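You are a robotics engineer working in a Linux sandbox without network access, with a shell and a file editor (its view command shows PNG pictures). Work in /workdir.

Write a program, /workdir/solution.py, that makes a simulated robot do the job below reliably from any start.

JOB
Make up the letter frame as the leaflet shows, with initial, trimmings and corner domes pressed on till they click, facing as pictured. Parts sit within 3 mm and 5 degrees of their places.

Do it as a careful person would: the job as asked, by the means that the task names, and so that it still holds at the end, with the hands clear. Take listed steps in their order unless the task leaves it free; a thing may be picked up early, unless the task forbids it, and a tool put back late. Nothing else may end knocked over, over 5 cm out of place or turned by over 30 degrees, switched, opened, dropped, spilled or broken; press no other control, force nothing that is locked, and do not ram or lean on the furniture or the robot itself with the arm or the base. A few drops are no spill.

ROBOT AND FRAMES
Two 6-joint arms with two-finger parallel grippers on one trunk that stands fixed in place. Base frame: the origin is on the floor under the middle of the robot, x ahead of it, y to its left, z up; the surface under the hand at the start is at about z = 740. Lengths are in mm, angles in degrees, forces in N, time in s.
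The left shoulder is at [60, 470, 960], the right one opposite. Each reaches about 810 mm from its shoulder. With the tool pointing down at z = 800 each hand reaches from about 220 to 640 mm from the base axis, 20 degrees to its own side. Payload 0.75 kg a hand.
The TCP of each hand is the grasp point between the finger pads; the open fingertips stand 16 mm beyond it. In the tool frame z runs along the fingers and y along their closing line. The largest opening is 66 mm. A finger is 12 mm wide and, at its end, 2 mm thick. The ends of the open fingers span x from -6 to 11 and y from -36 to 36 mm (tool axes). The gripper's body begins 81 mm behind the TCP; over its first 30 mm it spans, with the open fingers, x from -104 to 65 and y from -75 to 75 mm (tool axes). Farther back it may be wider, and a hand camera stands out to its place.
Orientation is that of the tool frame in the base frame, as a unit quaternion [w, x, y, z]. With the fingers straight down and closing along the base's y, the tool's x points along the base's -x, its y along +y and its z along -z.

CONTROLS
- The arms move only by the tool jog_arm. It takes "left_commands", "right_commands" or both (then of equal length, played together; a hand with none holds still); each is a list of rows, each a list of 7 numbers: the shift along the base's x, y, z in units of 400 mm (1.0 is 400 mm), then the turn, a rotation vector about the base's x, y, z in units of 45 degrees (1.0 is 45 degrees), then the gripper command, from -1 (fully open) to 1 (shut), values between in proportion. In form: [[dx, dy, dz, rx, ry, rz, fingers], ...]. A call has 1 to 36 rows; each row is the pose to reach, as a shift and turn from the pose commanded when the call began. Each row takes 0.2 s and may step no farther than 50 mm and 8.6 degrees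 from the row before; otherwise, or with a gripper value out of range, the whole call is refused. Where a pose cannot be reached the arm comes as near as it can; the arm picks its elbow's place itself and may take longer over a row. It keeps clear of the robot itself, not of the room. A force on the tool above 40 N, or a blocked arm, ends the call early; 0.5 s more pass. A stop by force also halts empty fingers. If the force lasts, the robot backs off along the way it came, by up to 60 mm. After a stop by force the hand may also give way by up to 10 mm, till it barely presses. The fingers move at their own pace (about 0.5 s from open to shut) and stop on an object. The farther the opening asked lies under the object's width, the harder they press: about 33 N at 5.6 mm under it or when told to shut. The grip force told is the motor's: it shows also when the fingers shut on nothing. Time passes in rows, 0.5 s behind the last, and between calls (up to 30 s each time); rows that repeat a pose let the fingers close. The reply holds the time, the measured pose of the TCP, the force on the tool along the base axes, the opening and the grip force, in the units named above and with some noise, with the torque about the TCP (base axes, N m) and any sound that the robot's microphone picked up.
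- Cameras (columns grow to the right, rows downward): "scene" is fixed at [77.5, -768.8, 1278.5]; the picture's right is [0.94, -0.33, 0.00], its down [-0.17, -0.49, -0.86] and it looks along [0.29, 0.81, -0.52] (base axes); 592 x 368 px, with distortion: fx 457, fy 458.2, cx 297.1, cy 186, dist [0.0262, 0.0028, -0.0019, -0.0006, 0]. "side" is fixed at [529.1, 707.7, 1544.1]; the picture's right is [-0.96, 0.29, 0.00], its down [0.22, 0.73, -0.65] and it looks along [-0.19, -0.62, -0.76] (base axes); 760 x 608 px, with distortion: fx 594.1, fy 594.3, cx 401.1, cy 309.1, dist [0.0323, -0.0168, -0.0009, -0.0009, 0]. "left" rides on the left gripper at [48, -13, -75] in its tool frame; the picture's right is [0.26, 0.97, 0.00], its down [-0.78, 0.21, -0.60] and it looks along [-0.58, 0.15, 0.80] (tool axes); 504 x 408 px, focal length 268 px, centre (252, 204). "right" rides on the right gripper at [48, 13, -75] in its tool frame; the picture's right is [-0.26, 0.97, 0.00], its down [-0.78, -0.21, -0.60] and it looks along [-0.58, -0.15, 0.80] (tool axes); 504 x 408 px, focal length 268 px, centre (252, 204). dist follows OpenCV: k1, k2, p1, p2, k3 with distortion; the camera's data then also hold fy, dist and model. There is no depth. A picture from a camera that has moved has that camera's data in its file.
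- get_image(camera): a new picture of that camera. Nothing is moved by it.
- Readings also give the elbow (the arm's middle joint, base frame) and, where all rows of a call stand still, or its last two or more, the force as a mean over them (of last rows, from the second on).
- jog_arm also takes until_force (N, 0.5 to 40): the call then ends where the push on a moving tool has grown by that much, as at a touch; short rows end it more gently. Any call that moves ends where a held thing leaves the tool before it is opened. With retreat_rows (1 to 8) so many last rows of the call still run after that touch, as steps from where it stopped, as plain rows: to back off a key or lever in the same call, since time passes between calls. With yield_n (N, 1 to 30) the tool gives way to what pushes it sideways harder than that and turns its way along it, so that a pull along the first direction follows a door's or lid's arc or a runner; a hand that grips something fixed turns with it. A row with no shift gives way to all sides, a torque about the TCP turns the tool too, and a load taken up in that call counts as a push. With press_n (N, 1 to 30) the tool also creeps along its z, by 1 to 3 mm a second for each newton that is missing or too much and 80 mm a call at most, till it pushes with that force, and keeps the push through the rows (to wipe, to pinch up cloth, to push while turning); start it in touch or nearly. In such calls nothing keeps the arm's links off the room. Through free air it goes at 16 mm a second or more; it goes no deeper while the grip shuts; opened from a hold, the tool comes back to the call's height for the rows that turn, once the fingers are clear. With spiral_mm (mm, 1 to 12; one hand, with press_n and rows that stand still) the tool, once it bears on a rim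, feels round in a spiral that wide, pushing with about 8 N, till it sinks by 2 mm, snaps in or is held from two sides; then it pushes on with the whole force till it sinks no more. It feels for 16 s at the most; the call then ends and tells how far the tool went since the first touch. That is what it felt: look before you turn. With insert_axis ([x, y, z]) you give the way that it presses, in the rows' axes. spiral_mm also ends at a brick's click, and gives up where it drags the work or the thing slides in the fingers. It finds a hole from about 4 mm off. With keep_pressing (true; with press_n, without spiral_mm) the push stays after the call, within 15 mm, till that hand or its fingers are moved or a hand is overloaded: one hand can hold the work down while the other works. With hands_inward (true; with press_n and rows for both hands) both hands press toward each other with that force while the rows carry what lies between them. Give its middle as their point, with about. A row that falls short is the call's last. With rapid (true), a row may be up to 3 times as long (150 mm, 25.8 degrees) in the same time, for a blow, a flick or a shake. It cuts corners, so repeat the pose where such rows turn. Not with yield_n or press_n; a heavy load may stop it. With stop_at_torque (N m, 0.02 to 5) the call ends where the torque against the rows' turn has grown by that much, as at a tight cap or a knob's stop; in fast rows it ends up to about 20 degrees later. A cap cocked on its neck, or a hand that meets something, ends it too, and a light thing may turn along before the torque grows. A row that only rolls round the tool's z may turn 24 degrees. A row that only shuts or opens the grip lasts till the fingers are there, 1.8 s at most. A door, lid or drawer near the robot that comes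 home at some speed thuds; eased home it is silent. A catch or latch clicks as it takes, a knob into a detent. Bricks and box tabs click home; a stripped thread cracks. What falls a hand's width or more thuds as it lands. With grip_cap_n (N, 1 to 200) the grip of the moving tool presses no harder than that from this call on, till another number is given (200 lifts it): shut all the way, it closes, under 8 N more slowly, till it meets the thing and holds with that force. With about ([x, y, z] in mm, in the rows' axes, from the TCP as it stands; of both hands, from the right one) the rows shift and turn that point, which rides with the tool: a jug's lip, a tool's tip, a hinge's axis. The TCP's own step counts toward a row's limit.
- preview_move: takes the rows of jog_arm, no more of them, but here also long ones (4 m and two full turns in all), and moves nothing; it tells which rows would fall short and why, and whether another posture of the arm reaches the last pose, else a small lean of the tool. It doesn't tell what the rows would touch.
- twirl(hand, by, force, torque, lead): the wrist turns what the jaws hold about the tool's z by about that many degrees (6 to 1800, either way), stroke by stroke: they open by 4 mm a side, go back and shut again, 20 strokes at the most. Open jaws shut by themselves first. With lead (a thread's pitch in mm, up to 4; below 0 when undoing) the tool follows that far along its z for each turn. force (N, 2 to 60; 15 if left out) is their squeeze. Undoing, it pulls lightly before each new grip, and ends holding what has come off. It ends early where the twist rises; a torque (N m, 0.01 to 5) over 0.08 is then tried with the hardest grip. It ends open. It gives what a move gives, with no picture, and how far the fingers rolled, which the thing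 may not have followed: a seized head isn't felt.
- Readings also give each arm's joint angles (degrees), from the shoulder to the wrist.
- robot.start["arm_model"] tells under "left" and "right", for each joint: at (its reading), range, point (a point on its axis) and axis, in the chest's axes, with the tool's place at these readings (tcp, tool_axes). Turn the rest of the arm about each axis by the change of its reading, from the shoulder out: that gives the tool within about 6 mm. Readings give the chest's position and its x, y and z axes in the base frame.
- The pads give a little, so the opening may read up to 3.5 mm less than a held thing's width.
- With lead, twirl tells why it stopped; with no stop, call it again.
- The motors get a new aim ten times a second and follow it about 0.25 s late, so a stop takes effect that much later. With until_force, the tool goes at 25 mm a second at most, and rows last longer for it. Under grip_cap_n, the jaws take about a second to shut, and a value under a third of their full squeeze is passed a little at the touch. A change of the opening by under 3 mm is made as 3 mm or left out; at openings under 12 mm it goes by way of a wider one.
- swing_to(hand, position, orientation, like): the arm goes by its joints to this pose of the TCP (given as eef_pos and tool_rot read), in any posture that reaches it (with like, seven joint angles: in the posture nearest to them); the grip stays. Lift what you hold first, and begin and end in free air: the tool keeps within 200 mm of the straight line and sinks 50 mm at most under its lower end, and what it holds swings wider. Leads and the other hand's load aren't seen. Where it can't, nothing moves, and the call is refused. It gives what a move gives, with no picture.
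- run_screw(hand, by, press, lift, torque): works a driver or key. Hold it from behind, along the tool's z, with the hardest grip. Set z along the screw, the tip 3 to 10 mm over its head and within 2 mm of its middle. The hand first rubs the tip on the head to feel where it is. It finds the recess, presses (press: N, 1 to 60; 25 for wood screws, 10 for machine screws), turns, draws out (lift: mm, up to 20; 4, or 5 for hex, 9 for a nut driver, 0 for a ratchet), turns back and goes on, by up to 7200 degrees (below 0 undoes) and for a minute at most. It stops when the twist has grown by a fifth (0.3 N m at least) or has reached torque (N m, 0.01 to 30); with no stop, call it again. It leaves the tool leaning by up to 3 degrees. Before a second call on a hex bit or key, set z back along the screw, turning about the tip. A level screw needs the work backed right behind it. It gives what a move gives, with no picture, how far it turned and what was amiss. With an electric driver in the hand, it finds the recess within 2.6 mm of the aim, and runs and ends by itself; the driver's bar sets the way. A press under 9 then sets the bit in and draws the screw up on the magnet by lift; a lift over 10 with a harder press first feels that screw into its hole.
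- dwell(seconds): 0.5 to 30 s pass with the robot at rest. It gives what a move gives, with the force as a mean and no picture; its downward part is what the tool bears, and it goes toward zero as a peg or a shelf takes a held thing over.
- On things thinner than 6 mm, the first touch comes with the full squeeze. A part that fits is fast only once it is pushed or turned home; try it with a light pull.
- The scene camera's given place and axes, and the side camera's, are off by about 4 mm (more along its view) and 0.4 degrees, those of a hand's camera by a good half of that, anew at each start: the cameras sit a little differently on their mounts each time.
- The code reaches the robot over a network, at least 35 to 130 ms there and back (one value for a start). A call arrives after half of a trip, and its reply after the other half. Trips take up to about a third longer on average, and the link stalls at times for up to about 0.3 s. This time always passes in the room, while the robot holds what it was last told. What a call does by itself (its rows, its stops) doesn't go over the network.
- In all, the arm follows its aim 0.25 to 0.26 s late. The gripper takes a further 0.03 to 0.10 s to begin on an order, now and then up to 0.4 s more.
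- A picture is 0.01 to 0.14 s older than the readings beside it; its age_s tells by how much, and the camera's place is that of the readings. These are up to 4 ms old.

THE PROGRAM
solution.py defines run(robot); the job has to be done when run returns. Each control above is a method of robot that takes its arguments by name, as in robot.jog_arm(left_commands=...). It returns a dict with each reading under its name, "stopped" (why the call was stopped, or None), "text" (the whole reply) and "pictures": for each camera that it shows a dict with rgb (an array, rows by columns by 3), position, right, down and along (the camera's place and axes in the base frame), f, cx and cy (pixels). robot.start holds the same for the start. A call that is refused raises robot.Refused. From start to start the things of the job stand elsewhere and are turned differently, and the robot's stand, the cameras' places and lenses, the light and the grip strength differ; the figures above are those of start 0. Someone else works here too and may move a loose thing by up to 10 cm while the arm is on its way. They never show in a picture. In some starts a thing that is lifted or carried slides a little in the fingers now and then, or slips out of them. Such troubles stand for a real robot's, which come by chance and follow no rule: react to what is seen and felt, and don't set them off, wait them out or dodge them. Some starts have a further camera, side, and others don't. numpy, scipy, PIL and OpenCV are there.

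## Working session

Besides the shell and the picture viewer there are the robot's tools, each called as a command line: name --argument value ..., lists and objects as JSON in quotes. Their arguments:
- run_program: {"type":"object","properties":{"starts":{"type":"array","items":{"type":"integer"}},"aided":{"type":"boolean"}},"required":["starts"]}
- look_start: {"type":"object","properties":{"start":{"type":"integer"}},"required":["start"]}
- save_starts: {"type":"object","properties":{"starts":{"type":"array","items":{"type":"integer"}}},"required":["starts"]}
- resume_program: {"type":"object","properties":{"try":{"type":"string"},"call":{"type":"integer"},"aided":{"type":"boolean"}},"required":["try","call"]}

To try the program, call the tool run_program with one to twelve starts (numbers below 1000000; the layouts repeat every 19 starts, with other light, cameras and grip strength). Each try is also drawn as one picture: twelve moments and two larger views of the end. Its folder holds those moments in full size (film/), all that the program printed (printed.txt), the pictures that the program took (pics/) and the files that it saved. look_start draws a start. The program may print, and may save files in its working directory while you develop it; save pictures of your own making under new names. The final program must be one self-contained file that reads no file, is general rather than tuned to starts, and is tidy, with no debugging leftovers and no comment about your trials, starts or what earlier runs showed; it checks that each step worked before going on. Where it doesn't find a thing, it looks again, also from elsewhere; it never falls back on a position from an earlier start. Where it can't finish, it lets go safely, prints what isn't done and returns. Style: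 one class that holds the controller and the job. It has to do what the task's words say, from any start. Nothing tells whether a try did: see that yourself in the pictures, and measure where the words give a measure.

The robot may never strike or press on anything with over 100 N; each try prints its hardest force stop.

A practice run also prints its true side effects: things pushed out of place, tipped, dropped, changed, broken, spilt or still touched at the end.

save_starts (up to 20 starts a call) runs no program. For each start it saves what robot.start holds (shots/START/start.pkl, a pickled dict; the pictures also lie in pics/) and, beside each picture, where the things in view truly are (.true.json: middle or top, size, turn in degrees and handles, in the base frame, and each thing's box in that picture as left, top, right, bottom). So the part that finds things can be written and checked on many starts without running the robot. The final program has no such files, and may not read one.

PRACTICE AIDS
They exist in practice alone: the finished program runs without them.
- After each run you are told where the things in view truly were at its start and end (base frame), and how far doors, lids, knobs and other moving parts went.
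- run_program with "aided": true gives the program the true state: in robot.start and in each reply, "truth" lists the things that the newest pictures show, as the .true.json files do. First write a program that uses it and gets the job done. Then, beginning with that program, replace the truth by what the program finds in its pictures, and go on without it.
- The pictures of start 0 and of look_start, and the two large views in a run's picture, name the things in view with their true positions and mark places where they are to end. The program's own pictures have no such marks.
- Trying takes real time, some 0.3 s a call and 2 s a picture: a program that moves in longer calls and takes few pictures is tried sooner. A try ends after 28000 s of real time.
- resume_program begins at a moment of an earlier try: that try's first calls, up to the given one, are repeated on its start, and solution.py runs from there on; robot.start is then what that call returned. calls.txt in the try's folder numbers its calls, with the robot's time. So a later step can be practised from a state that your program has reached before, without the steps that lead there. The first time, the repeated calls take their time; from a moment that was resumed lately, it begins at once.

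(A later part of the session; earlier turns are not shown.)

```bash
cd /workdir && cat src/c_vision.py
```

```text
# ---------------------------------------------------------------- pictures

def make_view(picture, pose=None, mount=None, opening=None):
    """A picture with its camera; for a hand camera, also where the fingers hide the scene."""
    if pose is None:
        pose = shift(*picture['position'])
        pose[:3, :3] = np.array([picture[axis] for axis in ('right', 'down', 'along')]).T
    light = cv2.GaussianBlur(np.float32(picture['rgb'] / 255) ** 2.2, (0, 0), .6)
    view = Record(light=light, image=255 * light ** (1 / 2.2), pose=pose, focal=picture['f'],
                  centre=np.array([picture['cx'], picture['cy']]) - .5,
                  clear=np.zeros(light.shape[:2], np.uint8))
    view.clear[2:-2, 2:-2] = 1
    if mount is not None:
        mounted = Record(**{**vars(view), 'pose': mount})
        for side in (1, -1):
            points = finger_points(opening, side)
            for piece in (points[:-12], points[-18:]):
                hull = cv2.convexHull(np.int32(project(mounted, piece).round()))
                cv2.fillConvexPoly(view.clear, hull, 0)
                cv2.polylines(view.clear, [hull], True, 0, 5)
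    return view


def project(view, points):
    local = (points - view.pose[..., None, :3, 3]) @ view.pose[..., :3, :3]
    return local[..., :2] / np.maximum(local[..., 2:], 2) * view.focal + view.centre


def on_plane(view, pixels, height):
    rays = np.c_[(pixels - view.centre) / view.focal, np.ones(len(pixels))] @ view.pose[:3, :3].T
    return view.pose[:3, 3] + rays * (height - view.pose[2, 3]) / np.minimum(rays[:, 2:], -1e-3)


def sample(image, pixels):
    pixels = np.float32(pixels)
    if pixels.size == 0:
        return np.zeros(pixels.shape[:-1] + image.shape[2:], image.dtype)
    values = cv2.remap(image, pixels[None] if pixels.ndim == 2 else pixels, None, cv2.INTER_LINEAR)
    return values[0] if pixels.ndim == 2 else values


def overhead(view, corner, cells, pitch):
    """The picture laid on a level plane, rows along x and columns along y, and what shows of it."""
    grid = np.moveaxis(np.mgrid[:cells[0], :cells[1], :1][..., 0], 0, -1) * pitch + corner
    pixels = project(view, grid)
    return sample(view.image, pixels), sample(view.clear, pixels) > 0


def greenness(image):
    """Hardly changed by shade, or by warm or cool light."""
    return np.log(image + 4) @ [-1, 2, -1]


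def board_in(view):
    """Pose of the green patch that is most like the board in size, and how far off that size is."""
    corner, pitch = np.array([200, -450, BOARD_TOP]), 3.
    image, shown = overhead(view, corner, (200, 300), pitch)
    green = cv2.morphologyEx(np.uint8((greenness(image) > .4) & shown), cv2.MORPH_OPEN, np.ones((3, 3)))
    best = (np.inf, None)
    for outline in cv2.findContours(green, cv2.RETR_EXTERNAL, cv2.CHAIN_APPROX_NONE)[0]:
        middle, size, angle = cv2.minAreaRect(outline[:, 0, ::-1].astype(np.float32))
        misfit = abs(np.sort(size)[::-1] * pitch / BOARD_SIZE - 1).sum()
        misfit += abs(cv2.contourArea(outline) * pitch ** 2 / np.prod(BOARD_SIZE) - 1)
        if misfit < best[0]:
            x, y = corner[:2] + np.array(middle) * pitch
            best = (misfit, flat(x, y, BOARD_TOP, wrapped(angle, 90) - 90))
    return best


def peg_spots(view):
    """Middles of the small wooden spots that lie wholly on green."""
    red = np.log((view.image[..., 0] + 4) / (view.image[..., 1] + 4))
    around = (cv2.medianBlur(np.uint8(np.clip(128 + 200 * red, 0, 255)), 31) - 128.) / 200
    green = greenness(view.image) > .35
    count, labels, boxes, _ = cv2.connectedComponentsWithStats(np.uint8(red - around > .17))
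    spots = []
    for label, (x, y, width, height, area) in enumerate(boxes):
        box = np.s_[y - 3:y + height + 3, x - 3:x + width + 3]
        if not (10 < area < 500 and area > .4 * width * height and min(x, y) >= 3
                and view.clear[box].all()):
            continue
        spot = np.uint8(labels[box] == label)
        near, inner, outer = (cv2.dilate(spot, np.ones((size, size))) for size in (3, 5, 7))
        ring = outer > inner
        low, high = np.median(red[box][ring]), np.percentile(red[box][spot > 0], 70)
        if green[box][ring].mean() > .95 and red[box][ring].max() < low + .6 * (high - low):
            weight = np.clip(((red[box] - low) / (high - low) - .2) / .6, 0, 1) * near
            spots.append((np.mgrid[box] * weight).sum((1, 2))[::-1] / weight.sum())
    return np.array(spots).reshape(-1, 2)


def match_pegs(view, board, doubt):
    """Pairs the spots with the pegs by their pattern; gives peg numbers and pixels."""
    pixels = peg_spots(view)
    seen = on_plane(view, pixels, board[2, 3] + 4)[:, :2] @ [1, 1j]
    known = moved(board, PEGS)[:, :2] @ [1, 1j]
    pairs = np.argwhere(abs(seen[:, None] - known) < doubt)
    best, numbers, good = 0, np.zeros(len(seen), int), np.zeros(len(seen), bool)
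    for (i, a), (j, b) in product(pairs, pairs):
        scale = (known[a] - known[b]) / (seen[i] - seen[j]) if i < j else 0
        if abs(scale - 1) < .3:
            gaps = abs((known[a] + scale * (seen - seen[i]))[:, None] - known)
            score = np.maximum(0, 1 - gaps.min(1) / 8).sum()
            if score > best:
                best, numbers, good = score, gaps.argmin(1), gaps.min(1) < 8
    return numbers[good], pixels[good]



def outlines(view, shape, pose):
    """Closed loops of model points that together bound a shape's silhouette."""
    hulls = [cv2.convexHull(np.float32(project(view, moved(pose, solid))), returnPoints=False)[:, 0]
             for solid in shape.solids]
    return [solid[hull] for solid, hull in zip(shape.solids, hulls)] + shape.sheets


def silhouette(view, shape, pose):
    mask = np.zeros_like(view.clear)
    for loop in outlines(view, shape, pose):
        cv2.fillPoly(mask, [np.int32(16 * project(view, moved(pose, loop)))], 1, shift=4)
    return mask


def contour(view, shape, pose):
    """Model points where the picture should have an edge, and the edges' normals there."""
    if shape.edges is not None:
        shown = sample(view.clear, project(view, moved(pose, shape.edges[:, :3]))) > 0
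        return np.hsplit(shape.edges[shown], [3])
    mask, bounds, result = silhouette(view, shape, pose), outlines(view, shape, pose), []
    for number, loop in enumerate(bounds + shape.marks + outlines(view, shape_of(shape.tops), pose)):
        loop = np.vstack([loop, loop[0]])
        way = np.r_[0, np.cumsum(norm(np.diff(loop, axis=0), axis=1))]
        stations = np.linspace(0, way[-1], int(way[-1]) + 2)
        points = np.stack([np.interp(stations, way, column) for column in loop.T], -1)
        tangents = np.diff(project(view, moved(pose, points)), axis=0)
        normals = tangents[:, ::-1] * [1, -1] / (norm(tangents, axis=1, keepdims=True) + 1e-9)
        points = np.stack([np.interp(stations[1:] - stations[1] / 2, way, column) for column in loop.T], -1)
        pixels = project(view, moved(pose, points))
        inner = sample(mask, pixels + 1.8 * normals) & sample(mask, pixels - 1.8 * normals)
        shown = (sample(view.clear, pixels) > 0) & ((inner == 0) | (number >= len(bounds)))
        result.append(np.c_[points, normals][shown])
    return np.hsplit(np.vstack(result), [3])


def colour_change(ratios):
    """Size of a relative change, in which hue counts for more than shade."""
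    shade = ratios.mean(-1)
    return np.hypot(shade, 3 * norm(ratios - shade[..., None], axis=-1))


def edges_across(view, pixels, normals, reach):
    """Places and weights of the changes of colour along the normals through some pixels."""
    offsets = np.arange(-reach - 1, reach + 1.1, .5)
    line = pixels[:, None] + normals[:, None] * offsets[:, None]
    beside = .8 * normals[:, None, ::-1] * [1, -1]
    profile = sample(view.light, line + beside) + sample(view.light, line - beside)
    change = profile[:, 2:] - profile[:, :-2]
    strength = colour_change(change / (profile.mean(1, keepdims=True) + .01))
    contrast = colour_change(change / (profile[:, 2:] + profile[:, :-2] + .02))
    before, here, after = strength[:, :-2], strength[:, 1:-1], strength[:, 2:]
    peak = (here >= before) & (here > after) & (sample(view.clear, line)[:, 2:-2] > 0)
    places = offsets[2:-2] + peak * .25 * (after - before) / (2 * here - before - after + 1e-9)
    return places, peak * (contrast ** 2 / (contrast ** 2 + .1 ** 2))[:, 1:-1]


def traced(view, shape, pose):
    """The shape with the very edges that a picture shows on it, to follow it by in later pictures."""
    shades = np.log(view.image + 10)
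    slopes = np.stack([cv2.Sobel(shades, -1, 1, 0), cv2.Sobel(shades, -1, 0, 1)], -1)
    slopes = np.take_along_axis(slopes, norm(slopes, axis=-1).argmax(-1)[..., None, None], 2)[:, :, 0]
    edges = cv2.Canny(*np.int16(100 * np.moveaxis(slopes, -1, 0)), 20, 35, L2gradient=True)
    rows, columns = np.nonzero(edges * view.clear * cv2.dilate(silhouette(view, shape, pose), np.ones((5, 5))))
    normals = slopes[rows, columns] / norm(slopes[rows, columns], axis=1, keepdims=True)
    pixels = np.c_[columns, rows]
    places, weights = edges_across(view, pixels, normals, 2)
    weights = weights * (abs(places) < 1)
    pixels = pixels + normals * ((places * weights).sum(1) / (weights.sum(1) + 1e-6))[:, None]
    camera = inverse(pose) @ view.pose
    rays = np.c_[(pixels - view.centre) / view.focal, np.ones(len(pixels))] @ camera[:3, :3].T
    depths = []
    for piece in shape.solids + shape.sheets:
        planes = ConvexHull(np.vstack([piece, piece - [0, 0, .5]])).equations
        rates = rays @ planes[:, :3].T
        crossings = -(planes @ camera[:, 3]) / (rates + 1e-9)
        entry, leaving = np.where(rates < 0, crossings, 0).max(1), np.where(rates > 0, crossings, 1e4).min(1)
        depths.append(np.minimum(entry, (entry + leaving) / 2) + 1e4 * np.maximum(np.ceil(entry - leaving), 0))
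    points = camera[:3, 3] + rays * (np.min(depths, 0) % 1e4)[:, None]
    return Record(**{**vars(shape), 'edges': np.c_[points, normals][weights.sum(1) > .5]})


def fit_outline(views, shape, pose, spread, frame=None, blurs=(4, 3, 2, 1.3, .9, .7)):
    """Moves a shape onto the edges in some pictures; gives its pose and the share of its outline found.

    The spread tells how far it may shift and turn along the axes of a frame, or along its own.
    """
    frame = pose if frame is None else frame
    relative, step, spread = inverse(frame) @ pose, np.zeros(6), np.array(spread, float)
    for blur in blurs:
        poses, found = np.array([frame @ screw(step + probe) @ relative for probe in .1 * np.eye(7, 6, -1)]), []
        for view in views:
            points, normals = contour(view, shape, poses[0])
            if len(points) < 12:
                return pose, 0.
            pixels = project(view, moved(poses, points))
            found.append((((pixels[1:] - pixels[0]) * normals).sum(-1).T / .1 * spread,
                          *edges_across(view, pixels[0], normals, np.ceil(2.5 * blur))))
        rates, places, weights = map(np.vstack, zip(*found))
        change = np.zeros(6)
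        for _ in range(3):
            likely = weights * np.exp(-.5 * ((places - (rates @ change)[:, None]) / blur) ** 2)
            trust = 3 / (1 + len(rates) / 100) / (likely.sum(1) + .15)
            change = np.linalg.solve(rates.T * (trust * likely.sum(1)) @ rates + np.eye(6),
                                     rates.T @ (trust * (likely * places).sum(1)) - step / spread)
        step = step + change * spread
    return frame @ screw(step) @ relative, likely.max(1).mean()


def fingertips_in(views, mount):
    """Pixels of both open fingertips, from pictures in which only the dark fingers stay the same."""
    still = np.percentile([view.light[..., 1] for view in views], 80, 0)
    mounted, pixels = Record(**{**vars(views[0]), 'pose': mount}), []
    for side, tip in zip((1, -1), OPEN_TIPS):
        blade = shape_of([finger_points(FULL_OPENING, side)[:-12]])
        guess = project(mounted, tip[None])[0]
        mounted.clear = cv2.circle(np.zeros_like(mounted.clear), np.int32(guess), 30, 1, -1)
        bright = np.median(still[mounted.clear > silhouette(mounted, blade, np.eye(4))])
        mounted.light = np.float32(np.clip(still / bright, .3, .75))[..., None].repeat(3, -1)
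        pose, score = fit_outline([mounted], blade, np.eye(4), [9, 9, .01, .01, .01, .01], shift(*tip),
                                  (6, 4, 3, 2, 2, 1.3, .9, .7))
        pixels.append(project(mounted, moved(pose, tip[None]))[0] if score > .5 else guess)
    return np.array(pixels)


def tints_of(image, green):
    """Red and blue against green, and brightness, each set against the board's colour."""
    return (np.log(image + 4) - np.log(green + 4)) @ np.array([[1, 0, 0], [-1, -1, 1], [0, 1, 0]])


def balanced(tints, shown):
    """Takes out a picture's own exposure and cast, going by the board, table and tray in it."""
    gaps = (tints[shown][::7, None] - BACKGROUNDS).reshape(-1, 3)
    gaps = gaps[norm(gaps * [1, 1, .12], axis=1) < .07]
    return tints - np.median(gaps, 0) if len(gaps) > 50 else tints


def likeness(tints, kind):
    return np.exp(-.5 * (((tints - kind.tint) / kind.leeway) ** 2).sum(-1))


def mosaic(views, corner, cells, pitch):
    """Tints of the table from above, each cell from the view that shows it best."""
    best, tints = np.zeros(cells), np.full((*cells, 3), 9.)
    grid = np.moveaxis(np.mgrid[:cells[0], :cells[1]], 0, -1) * pitch + corner
    for view in views:
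        image, shown = overhead(view, np.r_[corner, BOARD_TOP + 6], cells, pitch)
        height = view.pose[2, 3] - BOARD_TOP
        quality = shown * height / (height ** 2 + ((grid - view.pose[:2, 3]) ** 2).sum(-1))
        tints[quality > best] = balanced(tints_of(image, view.green), shown)[quality > best]
        best = np.maximum(best, quality)
    return Record(tints=tints, corner=corner, pitch=pitch, grid=grid, free=np.zeros(cells, np.float32))


def paint(chart, corner, pitch, shape, pose, value=None):
    """Draws a shape from above on a chart of the table, with a value or else with its height."""
    pieces = [moved(pose, piece) for piece in shape.solids + shape.sheets]
    for number in np.argsort([piece[:, 2].max() for piece in pieces]):
        cells = np.int32(16 * (pieces[number][:, 1::-1] - corner[::-1]) / pitch)
        outline = cv2.convexHull(cells) if number < len(shape.solids) else cells
        cv2.fillPoly(chart, [outline], pieces[number][:, 2].max() if value is None else value, shift=4)


def best_match(chart, kind, prior=1.):
    """Where a patch of a kind's colour and outline stands out most: its score, x, y and yaw."""
    like = np.float32(np.minimum(1.4 * likeness(chart.tints, kind), 1)) * chart.free
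    half, best = int((kind.size / 2 + 12) / chart.pitch), (-1, 0, 0, 0)
    all_round = kind.grips and kind.grips[0][2] is ALL_ROUND
    for yaw in [0] if all_round else np.arange(0, kind.period, min(20, 600 / kind.size)):
        inside = np.zeros((2 * half + 1,) * 2, np.uint8)
        paint(inside, np.full(2, -half * chart.pitch), chart.pitch, kind.shape, turn(2, yaw), 1)
        distance = cv2.distanceTransform(1 - inside, cv2.DIST_L2, 3) * chart.pitch
        ring = (distance > 3) & (distance < 10)
        scores = cv2.filter2D(like, -1, inside / inside.sum() - ring / ring.sum(), borderType=cv2.BORDER_CONSTANT)
        scores = scores * prior
        cell = np.unravel_index(scores.argmax(), scores.shape)
        best = max(best, (scores[cell], *(chart.corner + chart.pitch * np.array(cell)), yaw))
    return best


def strike_out(chart, part):
    """Takes a known part off a chart; of a large one only its own colour, since others may lie on it."""
    taken = np.zeros_like(chart.free)
    paint(taken, chart.corner, chart.pitch, part.kind.shape, part.pose, 1)
    if part.done and part.kind.size > 60:
        taken *= cv2.morphologyEx(np.float32(likeness(chart.tints, part.kind) > .1), cv2.MORPH_OPEN, np.ones((3, 3)))
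        chart.free *= 1 - cv2.dilate(taken, np.ones((3, 3)))
    else:
        chart.free *= 1 - cv2.dilate(taken, np.ones((5, 5)))


def read_letter(view, kind, pose):
    """Shifts and turns a bead's pose so that it lies under its letter; also gives a score up to 1."""
    rows, columns = np.mgrid[-44:45, -44:45] / 4
    face = np.stack([columns, -rows, np.full_like(rows, BEAD_TOP)], -1)
    shades = np.log(sample(view.image, project(view, moved(pose, face))).sum(-1) + 10)
    ink = cv2.morphologyEx(shades, cv2.MORPH_BLACKHAT, cv2.getStructuringElement(cv2.MORPH_ELLIPSE, (13, 13)))
    best = (-1, 0, 0, 0)
    for yaw in range(360):
        warp = cv2.getRotationMatrix2D((10, 11), yaw, 2) + [[0, 0, 16], [0, 0, 15]]
        template = cv2.warpAffine(LETTERS[kind.letter], warp, (53, 53))
        _, match, _, (column, row) = cv2.minMaxLoc(cv2.matchTemplate(ink, template, cv2.TM_CCOEFF_NORMED))
        best = max(best, (match, (column - 18) / 4, (18 - row) / 4, yaw))
    match, u, v, yaw = best
    return pose @ flat(u, v, 0, yaw), 3 * match - 2


def best_fit(views, shape, starts, *arguments):
    return max((fit_outline(views, shape, start, *arguments) for start in starts), key=lambda fit: fit[1])


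def locate(view, kind, pose, leeway):
    """Sharpens where a level part lies, by its letter or its outline; also gives a score up to 1."""
    if kind.letter:
        return read_letter(view, kind, pose)
    return best_fit([view], kind.shape, NEARBY @ pose, [leeway, leeway, .01, .01, .01, 4 if kind.period else .01])


def follow(view, shape, pose, spread, frame):
    """Finds a traced shape again after it may have slid or turned; also gives a score up to 1."""
    moves = [step * axis for axis in np.diag(spread) if axis.max() > 1 for step in (-3, -2, -1, 1, 2, 3)]
    starts = [frame @ screw(move) @ inverse(frame) @ pose for move in [np.zeros(6)] + moves]
    return best_fit([view], shape, starts, spread, frame, (2, 1.3, .9, .7))


def measure(view, kind, pose):
    """Fits a level part whose place is known roughly and whose facing may be unknown."""
    yaws = range(0, 360, 18 if kind.size < 150 and kind.period and not kind.letter else 360)

    def fitted(start):
        found, score = fit_outline([view], kind.shape, start, [5, 5, 1, .3, .3, 12])
        return flat(*found[:2, 3], start[2, 3], yaw_of(found)), score

    fits = sorted((fitted(pose @ turn(2, yaw)) for yaw in yaws), key=lambda fit: -fit[1])
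    fits += [fitted(start) for found, _ in fits[:3] for start in shift([3, -3, 0, 0], [0, 0, 3, -3]) @ found]
    pose, score = max(fits, key=lambda fit: fit[1])
    return read_letter(view, kind, pose) if kind.letter else (pose, score)


def measure_askew(views, kind, pose):
    """Fits a part that may lie at any slope to several pictures, starting from its best level pose."""
    middle = shift(z=kind.corners[:, 2].max() / 2)
    slopes = (20, 40, 65, 90, 125, 180) if kind.size < 60 else (6, 14)
    tips = [np.eye(4)] + [turn(2, way) @ turn(0, slope) @ turn(2, -way) for slope in slopes for way in range(0, 360, 45)]
    starts = [shift(z=lift) @ pose @ middle @ tip @ inverse(middle) for tip in tips for lift in (0, 7)]
    spread = [5, 5, 5] + [min(15, 500 / kind.size)] * 3
    rough = sorted((fit_outline(views, kind.shape, start, spread, start @ middle, (4, 3, 2)) for start in starts),
                   key=lambda fit: -fit[1])
    return best_fit(views, kind.shape, [found for found, _ in rough[:8]], spread)
```

```bash
cd /workdir && cat src/d_motion.py
```

```text
class FrameMaker:
    """Drives both arms, keeps track of the parts and does the job."""

    TRIES = 12    # picks for one step

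    def __init__(self, robot):
        self.robot = robot
        self.now = robot.start
        self.errors = {hand: np.zeros(30) for hand in HANDS}
        self.aim = {hand: self.readings(hand) for hand in HANDS}
        self.drag = {hand: np.zeros(6) for hand in HANDS}
        self.opening = {hand: FULL_OPENING for hand in HANDS}
        self.green = {hand: None for hand in HANDS}
        self.open_view = {}
        self.active = None
        self.board = flat(500, 0, BOARD_TOP, -90)
        self.tray = self.riser = None
        self.right_limit = -np.inf
        self.sightings = []
        self.fingertips = {}
        self.parts = [Record(kind=KINDS[name], pose=None, done=False, suspect=name == 'card', askew=False,
                             regrips=0, bad_grips=[]) for name, *_ in STEPS]
        self.doubts = []
        self.surveys = 0
        self.held = None
        self.clicks = 0

    # ------------------------------------------------------------ moving the arms

    def readings(self, hand):
        """The joint angles, sharpened with the reading of the tool's pose."""
        joints = np.array(self.now[f'{hand}_joint angles'])[[0, 1, 3, 4, 5, 6]] * JOINT_SIGNS[hand]
        read = shift(*self.now[f'{hand}_eef_pos'])
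        read[:3, :3] = Rotation.from_quat(np.roll(self.now[f'{hand}_tool_rot'], -1)).as_matrix()
        pose, rates = forward(hand, joints), jacobian(hand, joints)
        rows = np.vstack([np.radians(rates[:3]) / .07, rates[3:] / .08, np.eye(6) / .05])
        gaps = np.r_[(read - pose)[:3, 3] / .07, rotation_between(pose, read) / .08, np.zeros(6)]
        return joints + np.linalg.lstsq(rows, gaps, rcond=None)[0]

    def tool(self, hand, joints=None):
        """Where the tool truly is now, or would be at these readings."""
        joints = self.readings(hand) if joints is None else joints
        return forward(hand, joints + joint_error(hand, joints, self.errors[hand]))

    def joints_for(self, hand, pose):
        """The readings at which the tool truly has this pose."""
        joints, errors = backward(hand, pose), self.errors[hand]
        return joints - joint_error(hand, joints - joint_error(hand, joints, errors), errors)

    def note(self, reply):
        self.now = reply
        heard = ' '.join(line for line in reply['text'].splitlines() if line.startswith('heard'))
        self.clicks += 'snap' in heard or 'click' in heard

    def swing(self, hand, joints):
        """Sets the command outright; rows can only move it from where it stands."""
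        pose = forward(hand, joints)
        quaternion = np.roll(Rotation.from_matrix(pose[:3, :3]).as_quat(), 1)
        like = np.insert(joints * JOINT_SIGNS[hand], 2, 0)
        self.note(self.robot.swing_to(hand=hand, position=pose[:3, 3].tolist(),
                                      orientation=quaternion.tolist(), like=like.tolist()))
        self.aim[hand] = np.array(joints, float)

    def play(self, hand, path, opening=None, **options):
        """Commands the joints along a path; raises if the robot stops on the way."""
        if opening is not None:
            self.opening[hand] = float(np.clip(opening, 0, FULL_OPENING))
        steps, last = [], self.aim[hand]
        for joints in np.minimum(path, JOINT_CEILING):
            before, after = forward(hand, last), forward(hand, joints)
            count = int(max(norm((after - before)[:3, 3]) / 40, norm(rotation_between(before, after)) / 7,
                            abs(joints - last).max() / 7)) + 1
            steps.extend(np.linspace(last, joints, count + 1)[1:])
            last = joints
        for first in range(0, len(steps), 36):
            chunk = np.array(steps[first:first + 36])
            origin, poses = forward(hand, self.aim[hand]), forward(hand, chunk)
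            rows = np.c_[(poses - origin)[:, :3, 3] / 400, rotation_between(origin, poses) / 45,
                         np.full(len(chunk), 1 - 2 * self.opening[hand] / FULL_OPENING)]
            self.note(self.robot.jog_arm(**{f'{hand}_commands': rows.tolist()}, **options))
            self.aim[hand] = chunk[-1]
            if self.now['stopped']:
                self.aim[hand] = self.readings(hand)
                raise InterruptedError(f"the {hand} arm was stopped: {self.now['stopped']}")

    def set_fingers(self, hand, opening, **options):
        self.play(hand, [self.aim[hand]] * 6, opening, **options)

    def floor_for_travel(self, points):
        """Least height for a travelling hand: over the table, the robot's stand and the next kit."""
        stand = np.clip(2 * (215 - points[..., 0]), 0, 65)
        neighbour = np.clip(2 * (self.right_limit + 25 - points[..., 1]), 0, 50)
        return self.board[2, 3] + CARRY_HEIGHT + np.maximum(stand, neighbour)

    def past_leaflet(self, points):
        """How far points lie beyond a plane in front of the leaflet, which leans back."""
        return points[..., 0] - self.board[0, 3] - 115 - .47 * (points[..., 2] - self.board[2, 3] + 8)

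    def travel(self, hand, pose, opening=None):
        """Goes by the joints to a pose in free air, lifted and drawn back wherever it must be."""
        if self.active not in (None, hand):
            self.park(self.active)
        self.active = hand
        start, end = self.readings(hand), self.joints_for(hand, pose)
        path = np.linspace(start, end, int(abs(end - start).max() / 3.5) + 2)
        points = hand_points(hand, FULL_OPENING)
        if self.held and self.held.hand == hand:
            points = np.vstack([points, moved(self.held.pose, self.held.part.kind.corners)])
        for _ in range(3):
            world = moved(self.tool(hand, path), points)
            detour = np.c_[-np.maximum(self.past_leaflet(world).max(1), 0), np.zeros(len(path)),
                           np.maximum((self.floor_for_travel(world) - world[..., 2]).max(1), 0)]
            path[:, :3] = arm_joints(hand, joint_frames(hand, path)[4][:, :3, 3] + detour)
        path = np.vstack([path, end, end])
        self.play(hand, path + play_of_joints(hand, path)[0], opening)
        middle, width = play_of_joints(hand, end)
        if (abs(self.readings(hand) - end) > width + 1).any():
            self.swing(hand, end + middle)

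    def glide(self, hand, pose, step=15, opening=None):
        """Goes straight to a pose nearby, leading each joint by its friction."""
        start, joints = self.tool(hand), self.readings(hand)
        offset, rotation = (pose - start)[:3, 3], rotation_between(start, pose)
        count = int(max(norm(offset) / step, norm(rotation) / 5)) + 1
        path = []
        for share in np.arange(1, count + 1) / count:
            between = screw(np.r_[0, 0, 0, rotation * share]) @ start
            between[:3, 3] = start[:3, 3] + offset * share
            target = self.joints_for(hand, between)
            self.drag[hand] = np.clip((target - joints) * count / .1, -1, 1)
            middle, width = play_of_joints(hand, target)
            lead = middle + self.drag[hand] * width
            path += [target + lead] if path else [joints + lead, target + lead]
            joints = target
        self.play(hand, path + path[-1:], opening)

    def rise(self, hand, height, step=8):
        self.glide(hand, shift(z=height) @ self.tool(hand), step)

    def nudge(self, hand, step):
        """Turns joints by a small step, first taking up the friction of those that reverse."""
        drag, width = np.sign(step), play_of_joints(hand, self.aim[hand])[1]
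        self.play(hand, [self.aim[hand] + step + (drag - self.drag[hand]) * width] * 2)
        self.drag[hand] = drag

    def settle(self, hand, point, goal, tolerance, headroom=0):
        """Brings a tool point to a goal or, with headroom, on to the shoulder's arc above it."""
        start = self.aim[hand]
        for _ in range(12):
            rates = np.radians(jacobian(hand, self.readings(hand), point)[:3, :3])
            level = rates - np.outer(rates[:, 1], rates[2] / rates[2, 1])
            gap = goal - spot_of(self.tool(hand), point)
            aside = norm(gap - rates[:, 1] * gap[2] / rates[2, 1])
            if aside < tolerance and (headroom or abs(gap[2]) < .7) or abs(self.aim[hand] - start).max() > 4:
                break
            step = np.clip(np.linalg.solve(rates, gap), -2, 2)
            step[norm(level * step, axis=0) < .6 * tolerance] = 0
            climb = gap[2] - rates[2, 2] * step[2]
            if headroom:
                climb = climb + headroom + 1.5 if -climb < headroom else 0
            step[1] = climb / rates[2, 1] if abs(climb) > .5 else 0
            self.nudge(hand, np.r_[.85 * step, 0, 0, 0])

    def lower_onto(self, hand, pose, point):
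        """Brings the tool down to a pose with one of its points exactly in place; the shoulder goes last."""
        goal = spot_of(pose, point)
        outward = (goal - SHOULDER[hand])[:2]
        self.glide(hand, shift(z=9) @ pose, 8)
        self.glide(hand, shift(*1.5 * outward / norm(outward), 5) @ pose, 4)
        self.settle(hand, point, goal, .4, headroom=2)
        rate = np.radians(jacobian(hand, self.readings(hand), point)[2, 1])
        self.nudge(hand, np.array([0, (goal - spot_of(self.tool(hand), point))[2] / rate, 0, 0, 0, 0]))

    def bear_down(self, hand, point, forces, floor):
        """Pushes a tool point straight down with each force in turn, following what gives way.

        A force is given with the height that the point must have come under before it is used.
        Ends at a click or at the floor, eases off, and gives the height that was reached.
        """
        rest, clicks, top = self.aim[hand], self.clicks, spot_of(self.tool(hand), point)[2]
        rates = jacobian(hand, self.readings(hand), point)
        down = np.degrees(np.linalg.solve(rates, [0, 0, -1, 0, 0, 0]))
        lead = (np.clip(down / .02, -1, 1) - self.drag[hand]) * play_of_joints(hand, rest)[1]

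        def command(force):
            sunk = max(top - height, 0)
            return rest + down * sunk + lead * min(sunk / 3, 1) - force * rates[2] / STIFFNESS

        height = top
        for force, entry in forces:
            moving = height < entry
            while moving and self.clicks == clicks and height > floor and self.now[f'{hand}_ft_force'][2] < 35:
                self.play(hand, [command(force)] * 2)
                before, height = height, spot_of(self.tool(hand), point)[2]
                moving = before - height > .6
        self.play(hand, [command(0), command(-4)])
        return height

    def park(self, hand):
        self.travel(hand, shift(290, 400 * SIDE[hand], 900) @ pointing(-10 * SIDE[hand], 0))
        self.active = None

    def look(self, hand):
        """A picture from the hand's camera, taken once the arm has come to rest."""
        for _ in range(8):
            before = self.readings(hand)
            self.note(self.robot.dwell(seconds=.5))
            if abs(self.readings(hand) - before).max() < .15:
                break
        picture = self.robot.get_image(camera=hand)['pictures'][hand]
        mount = camera_mount(hand, self.errors[hand])
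        view = make_view(picture, self.tool(hand) @ mount, mount, self.now[f'{hand}_gripper_width'])
        view.green = self.green[hand]
        return view

    # ------------------------------------------------------------ calibration

    def find_board(self):
        """Finds the board roughly, with a fixed camera or else from above with a hand."""
        found = []
        for camera in self.robot.start['pictures']:
            if camera not in HANDS:
                found.append(board_in(make_view(self.robot.get_image(camera=camera)['pictures'][camera])))
        for hand, x in product(HANDS, (440, 360, 500)):
            if found and min(misfit for misfit, _ in found) < .3:
                break
            self.travel(hand, shift(x, 100 * SIDE[hand], 950) @ pointing(-45 * SIDE[hand], 0))
            found.append(board_in(self.look(hand)))
            self.park(hand)
        misfit, board = min(found, key=lambda pair: pair[0])
        if misfit > 1:
            raise RuntimeError('the board was not found')
        self.board = board

    def calibration_poses(self, hand, view):
        """Poses that show many pegs, each as unlike those before it as can be; the highest first."""
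        x, y, z, heading, tilt = np.array(list(product(
            range(-150, 31, 45), range(-60, 151, 42), (55, 100), range(-180, 180, 20), (0, 20, 40)))).T
        middle = self.board[:3, 3]
        poses = shift(middle[0] + x, middle[1] + y * SIDE[hand], middle[2] + z) @ pointing(heading, tilt)
        joints = backward(hand, poses)
        world = moved(poses, hand_points(hand, FULL_OPENING))
        free = (self.past_leaflet(world).max(1) < -20) & (world[..., 2] > self.floor_for_travel(world)).all(1)
        cameras = Record(**{**vars(view), 'pose': poses @ CAMERA_MOUNT[hand]})
        pegs = moved(self.board, PEGS)
        rays = cameras.pose[:, None, :3, 3] - pegs
        shown = sample(cv2.erode(view.clear, np.ones((15, 15))), project(cameras, pegs)) > 0
        shown = (shown & (rays[..., 2] > .42 * norm(rays, axis=-1))).sum(1)
        usable = free & (strain(joints) < 2) & (shown >= 7)
        poses, joints = poses[usable], joints[usable] * [2, 2, 1, .7, 1, .7]
        chosen = np.argmax((shown + z / 20 - tilt / 10)[usable])
        distance = np.full(len(poses), np.inf)
        while distance[chosen] > 0:
            yield poses[chosen]
            distance = np.minimum(distance, norm(joints - joints[chosen], axis=1))
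            chosen = distance.argmax()

    def calibrate(self, hand):
        """Learns an arm's joint errors and its camera's mount from pictures of the pegs."""
        self.open_view[hand], good, greens, views = self.look(hand), 0, [], []
        for tries, pose in enumerate(self.calibration_poses(hand, self.open_view[hand])):
            if good >= 12 or tries >= 26:
                break
            self.travel(hand, pose)
            view = self.look(hand)
            views.append(view)
            numbers, pixels = match_pegs(view, self.board, 60 if good < 3 else 25)
            if len(set(numbers)) >= (5 if good else 7):
                self.sightings.append(Record(hand=hand, joints=self.readings(hand), numbers=numbers,
                                             pixels=pixels, focal=view.focal, centre=view.centre))
                self.adjust_calibration()
                good = sum(seen.hand == hand for seen in self.sightings)
                felt = project(view, moved(self.board, np.vstack([circle(30, 0), circle(60, 0)])))
                greens.extend(sample(view.image, felt)[sample(view.clear, felt) > 0])
        if good < 6:
            raise RuntimeError(f'the {hand} camera does not make out the pegs')
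        self.green[hand] = np.median(greens, 0)
        for _ in range(2):
            self.fingertips[hand] = Record(pixels=fingertips_in(views, camera_mount(hand, self.errors[hand])),
                                           focal=view.focal, centre=view.centre)
            self.adjust_calibration()

    def adjust_calibration(self):
        """Fits both arms and the board to all sightings; drops one that doesn't agree."""
        x, y, z = self.board[:3, 3]
        start = np.r_[self.errors['left'], self.errors['right'], x, y, z, yaw_of(self.board)]

        def misses(values):
            pegs, result = moved(flat(*values[60:]), PEGS), {}
            for hand, errors in zip(HANDS, values[:60].reshape(2, 30)):
                own = [index for index, seen in enumerate(self.sightings) if seen.hand == hand]
                joints = np.reshape([self.sightings[index].joints for index in own], (-1, 6))
                for index, pose in zip(own, camera_pose(hand, joints, errors)):
                    seen = self.sightings[index]
                    result[index] = project(Record(pose=pose, **vars(seen)), pegs[seen.numbers]) - seen.pixels
            return [result[index].ravel() for index in sorted(result)]

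        def residuals(values, softness):
            miss = np.concatenate(misses(values)) / .35
            errors = dict(zip(HANDS, values[:60].reshape(2, 30)))
            tips = [project(Record(pose=camera_mount(hand, errors[hand]), **vars(seen)), OPEN_TIPS) - seen.pixels
                    for hand, seen in self.fingertips.items()]
            return np.r_[miss / (1 + softness * miss ** 2) ** .25, np.ravel(tips) / .25,
                         values[:60] / np.tile(ERROR_SPREAD, 2), (values[62] - BOARD_TOP) / .3]

        values = least_squares(residuals, start, args=(0,), max_nfev=6).x
        values = least_squares(residuals, values, args=(.25,), max_nfev=12).x
        misfits = [np.percentile(abs(miss), 70) for miss in misses(values)]
        if max(misfits) > 2.5:
            del self.sightings[int(np.argmax(misfits))]
            values = least_squares(residuals, start, args=(.25,)).x if self.sightings else start
        self.errors = dict(zip(HANDS, values[:60].reshape(2, 30)))
        self.board = flat(*values[60:])

    def prepare(self):
        for hand in HANDS:
            pose = shift(290, 400 * SIDE[hand], 940) @ pointing(-10 * SIDE[hand], 0)
            self.swing(hand, backward(hand, pose))
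        self.find_board()
        for hand in HANDS:
            self.calibrate(hand)
```

```bash
cd /workdir && sed -n 1,300p src/e_job.py
```

```text
    # ------------------------------------------------------------ finding the parts

    def look_at(self, points, distance, headings=range(0, 360, 15), unlike=()):
        """A picture of some points, from as steeply above and with as little strain as can be.

        Given earlier views, it is taken by the same hand from another side than those.
        """
        heading, tilt = np.array(list(product(headings, range(-15, 50, 10)))).T
        middle, choices = points.mean(0), []
        for hand in HANDS:
            centre = spot_of(CAMERA_MOUNT[hand], distance * np.array([0, -.366, .93]))
            poses = shift(*middle) @ turn(2, heading) @ turn(1, 180 - tilt) @ shift(*-centre)
            lowest = moved(poses, hand_points(hand, FULL_OPENING))
            poses = shift(z=np.maximum((self.floor_for_travel(lowest) - lowest[..., 2]).max(1), 0)) @ poses
            cameras = Record(**{**vars(self.open_view[hand]), 'pose': poses @ CAMERA_MOUNT[hand]})
            shown = sample(cv2.erode(cameras.clear, np.ones((21, 21))), project(cameras, points)).mean(1)
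            world = moved(poses, hand_points(hand, FULL_OPENING))
            beyond = np.maximum(self.past_leaflet(world), 170 - world[..., 0]).max(1)
            costs = (strain(backward(hand, poses)) + 15 * (1 - shown) + ((tilt + 10) / 25) ** 2
                     + np.maximum(beyond, 0) / 3 + (hand != self.active) * (1 + 6 * len(unlike)))
            for other in unlike:
                rays = [(pose[..., :3, 3] - middle) / distance for pose in (cameras.pose, other.pose)]
                costs += 10 * np.exp(-(norm(rays[0] - rays[1], axis=1) / .6) ** 2)
            choices.append((costs.min(), hand, poses[costs.argmin()]))
        _, hand, pose = min(choices, key=lambda choice: choice[0])
        self.travel(hand, pose, FULL_OPENING)
        return self.look(hand)

    def close_view(self, kind, pose, unlike=()):
        return self.look_at(moved(pose, kind.corners), 130 + .6 * kind.size, unlike=unlike)

    def level_at(self, x, y):
        """Height of the fitted card, the board, the tray's floor or the table at a spot."""
        card = [(CARD, self.parts[0].pose)] if self.parts[0].done else []
        for shape, pose in card + [(BOARD, self.board), (TRAY.shape, self.tray)]:
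            *half, top = shape.solids[0].max(0)
            if (abs(spot_of(inverse(pose), (x, y, 0))[:2]) < half).all():
                return pose[2, 3] + top
        return TABLE_TOP

    def lying(self, kind, x, y, yaw):
        """The pose of a part that lies level at a spot; the card may lie on its riser."""
        raised = kind.shape is CARD and self.riser is not None and norm(self.riser[:2, 3] - [x, y]) < 20
        return flat(x, y, RISER_TOP if raised else self.level_at(x, y), yaw)

    def table_chart(self, views, corner, cells, pitch):
        chart = mosaic(views, corner, cells, pitch)
        paint(chart.free, corner, pitch, TABLE, self.board, 1)
        return chart

    def plausible(self, chart, kind):
        """Weights for where a kind may lie: left of the next kit, small parts mostly in the tray,
        and less so where it was sought in vain."""
        x, y = np.moveaxis(chart.grid, -1, 0)
        weights = np.float32(y > self.right_limit) * chart.free
        if kind.size < 60:
            weights *= .6 * (x < self.board[0, 3] + 120)
            paint(weights, chart.corner, chart.pitch, TRAY.shape, self.tray, 1)
        for doubted, spot in self.doubts:
            if doubted is kind:
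                weights[norm(chart.grid - spot, axis=-1) < 15] *= .7
        return weights

    def survey(self, sought=None):
        """Looks the whole table over, each time from other places; tells whether all loose parts show."""
        variant, views = self.surveys % 3, []
        self.surveys += 1
        for u, v in ((-340, -165), (-340, 20), (-115, -165), (-115, 0), (115, 0), (115, -165), (330, -165), (330, 20)):
            spot = spot_of(self.board, (u, v - 15 * variant, 0))
            headings = np.arange(-20, 21, 10) - np.sign(spot[1]) * 25 * variant
            views.append(self.look_at(moved(shift(*spot), circle(20, 0)), 320 - 30 * variant, headings=headings))
        chart = self.table_chart(views, MAP_CORNER, tuple(MAP_SIZE // 2), 2.)
        _, x, y, yaw = best_match(chart, TRAY)
        self.tray = flat(x, y, TRAY_FLOOR, yaw)
        self.right_limit = moved(self.tray, TRAY_RIM.solids[0])[:, 1].min() - 10
        return self.share_out(chart, sought)

    def share_out(self, chart, sought):
        """Gives each loose part its best patch, the sought kind and then the clearest first."""
        queue, complete = [], True
        for part in self.parts:
            if part.done:
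                strike_out(chart, part)
            else:
                queue.append((np.inf, part))
        while queue:
            _, part = queue.pop(0)
            score, x, y, yaw = best_match(chart, part.kind, self.plausible(chart, part.kind))
            evidence = score * np.sqrt(part.kind.size) * (1.5 if part.kind is sought else 1)
            if queue and evidence < queue[0][0]:
                queue = [(min(bound, evidence) if other.kind is part.kind else bound, other) for bound, other in queue]
                queue = sorted([(evidence, part)] + queue, key=lambda entry: -entry[0])
            elif score > .13:
                part.pose = self.lying(part.kind, x, y, yaw)
                strike_out(chart, part)
            else:
                complete = False
        return complete

    def find_near(self, view, part):
        """The best level pose of a part in a view of where it was thought to lie, and its score."""
        kind, expected = part.kind, part.pose[:2, 3]
        reach = 110 + kind.size / 2
        chart = self.table_chart([view], expected - reach, (int(reach / .75),) * 2, 1.5)
        for other in self.parts:
            if other is not part and other.pose is not None:
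                strike_out(chart, other)
        near = norm(chart.grid - expected, axis=-1) < 20
        match, x, y, yaw = best_match(chart, kind, np.where(near, 1, .7 * self.plausible(chart, kind)))
        if match < .1:
            (x, y), yaw = expected, yaw_of(part.pose)
        pose, score = measure(view, kind, self.lying(kind, x, y, yaw))
        self.trace('inspect', kind.name, match, score, pose[:3, 3], yaw_of(pose), pose[:2, 3] - expected)
        return pose, score

    def inspect(self, part):
        """Looks closely at a loose part, from several sides if it may lie askew; tells whether it was measured."""
        kind, part.askew = part.kind, False
        for _ in range(3):
            expected, views = part.pose, [self.close_view(kind, part.pose)]
            part.pose, score = self.find_near(views[0], part)
            if norm((part.pose - expected)[:2, 3]) < 20:
                break
        if score > .58 and not part.suspect:
            return True
        for _ in range(2):
            views.append(self.close_view(kind, part.pose, views))
        pose, agreement = measure_askew(views, kind, part.pose)
        level = flat(*pose[:3, 3], yaw_of(pose))
        if kind.shape is CARD and self.riser is None and abs(pose[2, 3] - RISER_TOP) < 3:
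            self.riser = shift(z=RISER_TOP - pose[2, 3]) @ level
            part.pose, score = self.riser, 0
        lowest = moved(pose, kind.corners)[:, 2].min() - part.pose[2, 3]
        self.trace('askew', agreement, pose[:3, 3], slope_of(pose), lowest)
        if agreement > .5 and (slope_of(pose) > min(12, 500 / kind.size) or lowest > 3):
            part.pose, part.askew = pose, True
            return True
        part.pose, score = max([(part.pose, score)] + [self.find_near(view, part) for view in views[1:]],
                               key=lambda fit: fit[1])
        if score < .5:
            self.doubts.append((kind, part.pose[:2, 3]))
        return score >= .5

    # ------------------------------------------------------------ choosing grips

    def fittings(self):
        """The pegs and pins of the board, and the parts that are in their places, in board axes."""
        pegs = [peg_shape(u, v, 11 if z > 5 else 7) for u, v, z in PEGS]
        pins = [peg_shape(u, v, 19, 2.5) for u, v in PINS]
        placed = [part for part in self.parts if part.done]
        return joined(pegs + pins + [part.kind.shape for part in placed],
                      [np.eye(4)] * len(pegs + pins) + [inverse(self.board) @ part.pose for part in placed])

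    def relief(self, part):
        """Height charts of all but one part, widened a little and widened by a safe margin."""
        x, y = np.mgrid[:MAP_SIZE[0], :MAP_SIZE[1]] + MAP_CORNER[:, None, None]
        leaflet = max(self.board[0, 3] + 122, moved(part.pose, part.kind.corners)[:, 0].max() + 25)
        chart = np.float32(TABLE_TOP + np.maximum.reduce([(x - leaflet) / .47, 120 * (x < 185),
                                                          85 * (y < self.right_limit - 10), 0 * x]))
        things = [(TRAY_RIM, self.tray), (TRAY.shape, self.tray), (HOLDERS, self.board), (BOARD, self.board),
                  (RISER, self.riser), (self.fittings(), self.board)]
        things += [(other.kind.shape, other.pose) for other in self.parts if other is not part and not other.done]
        for shape, pose in things:
            if pose is not None:
                paint(chart, MAP_CORNER, 1, shape, pose)
        return [cv2.dilate(chart, cv2.getStructuringElement(cv2.MORPH_ELLIPSE, (size, size))) for size in (3, 11)]

    def grips_for(self, part):
        """Tool poses in a part's axes, with their widths and what each costs in itself."""
        kind = part.kind
        u, v, width, heading, tilt, toll = np.array(
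            [(*spot, width, heading, tilt, toll) for spot, width, headings, tilts, toll in kind.grips
             for heading, tilt in product(headings, range(-115, 156, 10) if part.askew else tilts)]).T
        clearance = max(kind.clearance, self.level_at(*part.pose[:2, 3]) - part.pose[2, 3] + .7)
        poses = shift(u, v, clearance + tip_drop(np.clip(tilt, -25, 65))) @ pointing(heading, tilt)
        costs = toll + (np.hypot(u, v) / 45) ** 2
        if part.askew:
            costs += ((part.pose @ poses)[:, 2, 1] / .2) ** 2
        else:
            costs += (tilt / np.where(tilt > 0, 30, 20)) ** 2
        for bad in part.bad_grips:
            costs += 4 * np.exp(-(norm(rotation_between(poses, bad), axis=1) / 12) ** 2)
        return Record(poses=poses, widths=width, costs=costs)

    def grip_costs(self, hand, grips, pose, relief, margin):
        """What each grip costs at a pose of the part, by the arm's strain and by what is in the way."""
        tools = pose @ grips.poses
        costs = np.maximum(strain(backward(hand, tools)), strain(backward(hand, shift(z=35) @ tools)))
        near_limit = (costs > 3) & (costs < 130)
        if near_limit.any():
            costs[near_limit] = np.maximum(*[strain(self.joints_for(hand, shift(z=z) @ tools[near_limit])) for z in (0, 35)])
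        for width in set(grips.widths[costs < 100]):
            chosen = (costs < 100) & (grips.widths == width)
            points = hand_points(hand, min(width + margin, FULL_OPENING))
            world = moved(tools[chosen], points)
            heights = world[..., 2] - 5 * (points[:, 2] < -30)
            hard, soft = ((sample(chart, world[..., 1::-1] - MAP_CORNER[::-1]) - heights).max(1) for chart in relief)
            costs[chosen] += 100 * (hard > 1.5) + np.clip(soft - 1.5, 0, 2)
        return costs

    def costs_at(self, grips, pose, relief, margin):
        return np.array([self.grip_costs(hand, grips, pose, relief, margin) for hand in HANDS])

    def best_move(self, grips, costs):
        """The cheapest hand and grip, given what they cost at the ends of a move."""
        side, number = np.unravel_index((costs + grips.costs).argmin(), costs.shape)
        return Record(cost=costs[side, number] + grips.costs[number], hand=HANDS[side], grip=grips.poses[number],
                      width=grips.widths[number], rest=None)

    def resting_places(self, part, relief):
        """Level poses in which a part may be put down: where it lies, or between the arms."""
        kind = part.kind
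        grid = moved(self.board, level_loop(list(product(range(-195, 196, 15), range(-200, 1, 10))), 0))
        grid[:, 2] = TABLE_TOP
        spots = [self.lying(kind, *part.pose[:2, 3], 0)[:3, 3]]
        footprint = np.vstack([kind.corners * share for share in np.linspace(0, 1.1, 12)])
        footprint = np.unique(np.round(footprint[:, :2] / 4), axis=0) * 4
        yaws = yaw_of(self.board) + np.arange(0, 360, 15 if kind.size > 50 else 30)
        taken = []
        for spot in spots + sorted(grid, key=lambda spot: np.hypot(spot[0] - 60, abs(spot[1]) + 470)):
            if len(taken) < 6 and all(norm(spot - other) > 28 for other in taken):
                poses = flat(*spot, yaws)
                under = sample(relief[1], moved(poses, level_loop(footprint, 0))[..., 1::-1] - MAP_CORNER[::-1])
                free = under.max(1) < spot[2] + .5
                if spot[2] == RISER_TOP:
                    free &= abs(wrapped(yaws - yaw_of(self.riser), 180)) < 25
                if free.any():
                    taken.append(spot)
                    yield from poses[free]

    def endings(self, kind, place, early):
        """Ways on to the pegs: upright or leaning, and guided all the way or let go early."""
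        for yaw, lean in product(range(0, 360, kind.period or 30), kind.leans):
            if early or lean == 0 or (abs(lean) <= 12 and not kind.clicks):
                leaning = turn(2, -yaw) @ kind.hinge @ turn(0, lean) @ inverse(kind.hinge) @ turn(2, yaw)
                yield Record(place=place @ turn(2, yaw), lean=leaning, early=early, toll=(lean / 5) ** 2 + 3 * (lean != 0) + 8 * early,
                             height=kind.peg - 4 if early else 1.5 + abs(lean) / 5)

    def plan(self, part, place):
        """The next move: to the part's place if one grip serves for both ends, or else to a resting place."""
        relief, grips = self.relief(part), self.grips_for(part)
        taking, endings = self.costs_at(grips, part.pose, relief, 14), []
        for early in (False, True):
            if not any((ending.costs + grips.costs).min() < 12 for ending in endings):
                for ending in self.endings(part.kind, place, early):
                    pose = self.board @ ending.place @ shift(z=ending.height) @ ending.lean
                    ending.costs = self.costs_at(grips, pose, relief, 6) + ending.toll
                    endings.append(ending)
        setting = np.min([ending.costs for ending in endings], 0)
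        ending = min(endings, key=lambda ending: (taking + ending.costs + grips.costs).min())
        best = self.best_move(grips, taking + ending.costs + 1000 * part.askew)
        best.ending, toll = ending, 4 + 4 * part.regrips
        for rest in self.resting_places(part, relief) if best.cost > toll + 1 else []:
            there = self.costs_at(grips, rest, relief, 14)
            move = self.best_move(grips, taking + there)
            move.rest = rest
            if not part.askew:
                move.cost += toll + self.best_move(grips, there + setting).cost
            best = min(best, move, key=lambda move: move.cost)
        return best

    # ------------------------------------------------------------ handling

    def pick_up(self, part, move):
        """Finds a part from just above it, feels its support and grips it; tells whether it is held."""
        hand, kind, opening = move.hand, part.kind, min(move.width + 14, FULL_OPENING)
        self.travel(hand, shift(z=33) @ part.pose @ move.grip, opening)
        view = self.look(hand)
        if part.askew:
            pose, score = best_fit([view], kind.shape, NEARBY @ part.pose, [3, 3, .01, .01, .01, .01], shift(*part.pose[:3, 3]))
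            self.trace('above', hand, score, (pose - part.pose)[:2, 3])
            pose = pose if score > .45 else part.pose
            self.lower_onto(hand, pose @ move.grip, PINCH)
            return self.grip(part, move, pose)
        pose, score = locate(view, kind, part.pose, 3)
        self.trace('above', hand, score, (pose - part.pose)[:2, 3], wrapped(yaw_of(pose) - yaw_of(part.pose)))
        if score < .35 or norm((pose - part.pose)[:2, 3]) > 8:
            return False
        rise = self.feel_level(hand, pose @ move.grip, self.level_at(*pose[:2, 3]), opening)
        self.trace('rise', rise)
        if abs(rise) > 5.5:
            self.rise(hand, 35)
            return False
        return self.grip(part, move, locate(view, kind, shift(z=rise) @ pose, 2)[0])

    def grip(self, part, move, pose):
        """Shuts the fingers on a part, follows how that moves it, and lifts it; tells whether it is held."""
        hand, kind, opening = move.hand, part.kind, self.opening[move.hand]
        self.glide(hand, pose @ move.grip, 4)
        self.settle(hand, PINCH, spot_of(pose @ move.grip, PINCH), .6)
        edges = traced(self.look(hand), kind.shape, pose)
        self.set_fingers(hand, 0, grip_cap_n=kind.squeeze)
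        view = self.look(hand)
        tool, width = self.tool(hand), self.now[f'{hand}_gripper_width']
        centred = shift(*-(inverse(tool) @ pose @ move.grip)[1, 3] * tool[:3, 1]) @ pose
        gripped, score = follow(view, edges, centred, [1.1, .7, .01, .01, .01, kind.swivel], pinch_frame(tool))
        self.trace('shut', width, score, (inverse(pinch_frame(tool)) @ (gripped - centred))[:2, 3], wrapped(yaw_of(gripped) - yaw_of(pose)))
        if not (width > .6 * move.width if part.askew else abs(width - move.width) < 3 and score > .25):
            self.let_go(hand, opening)
            return False
```

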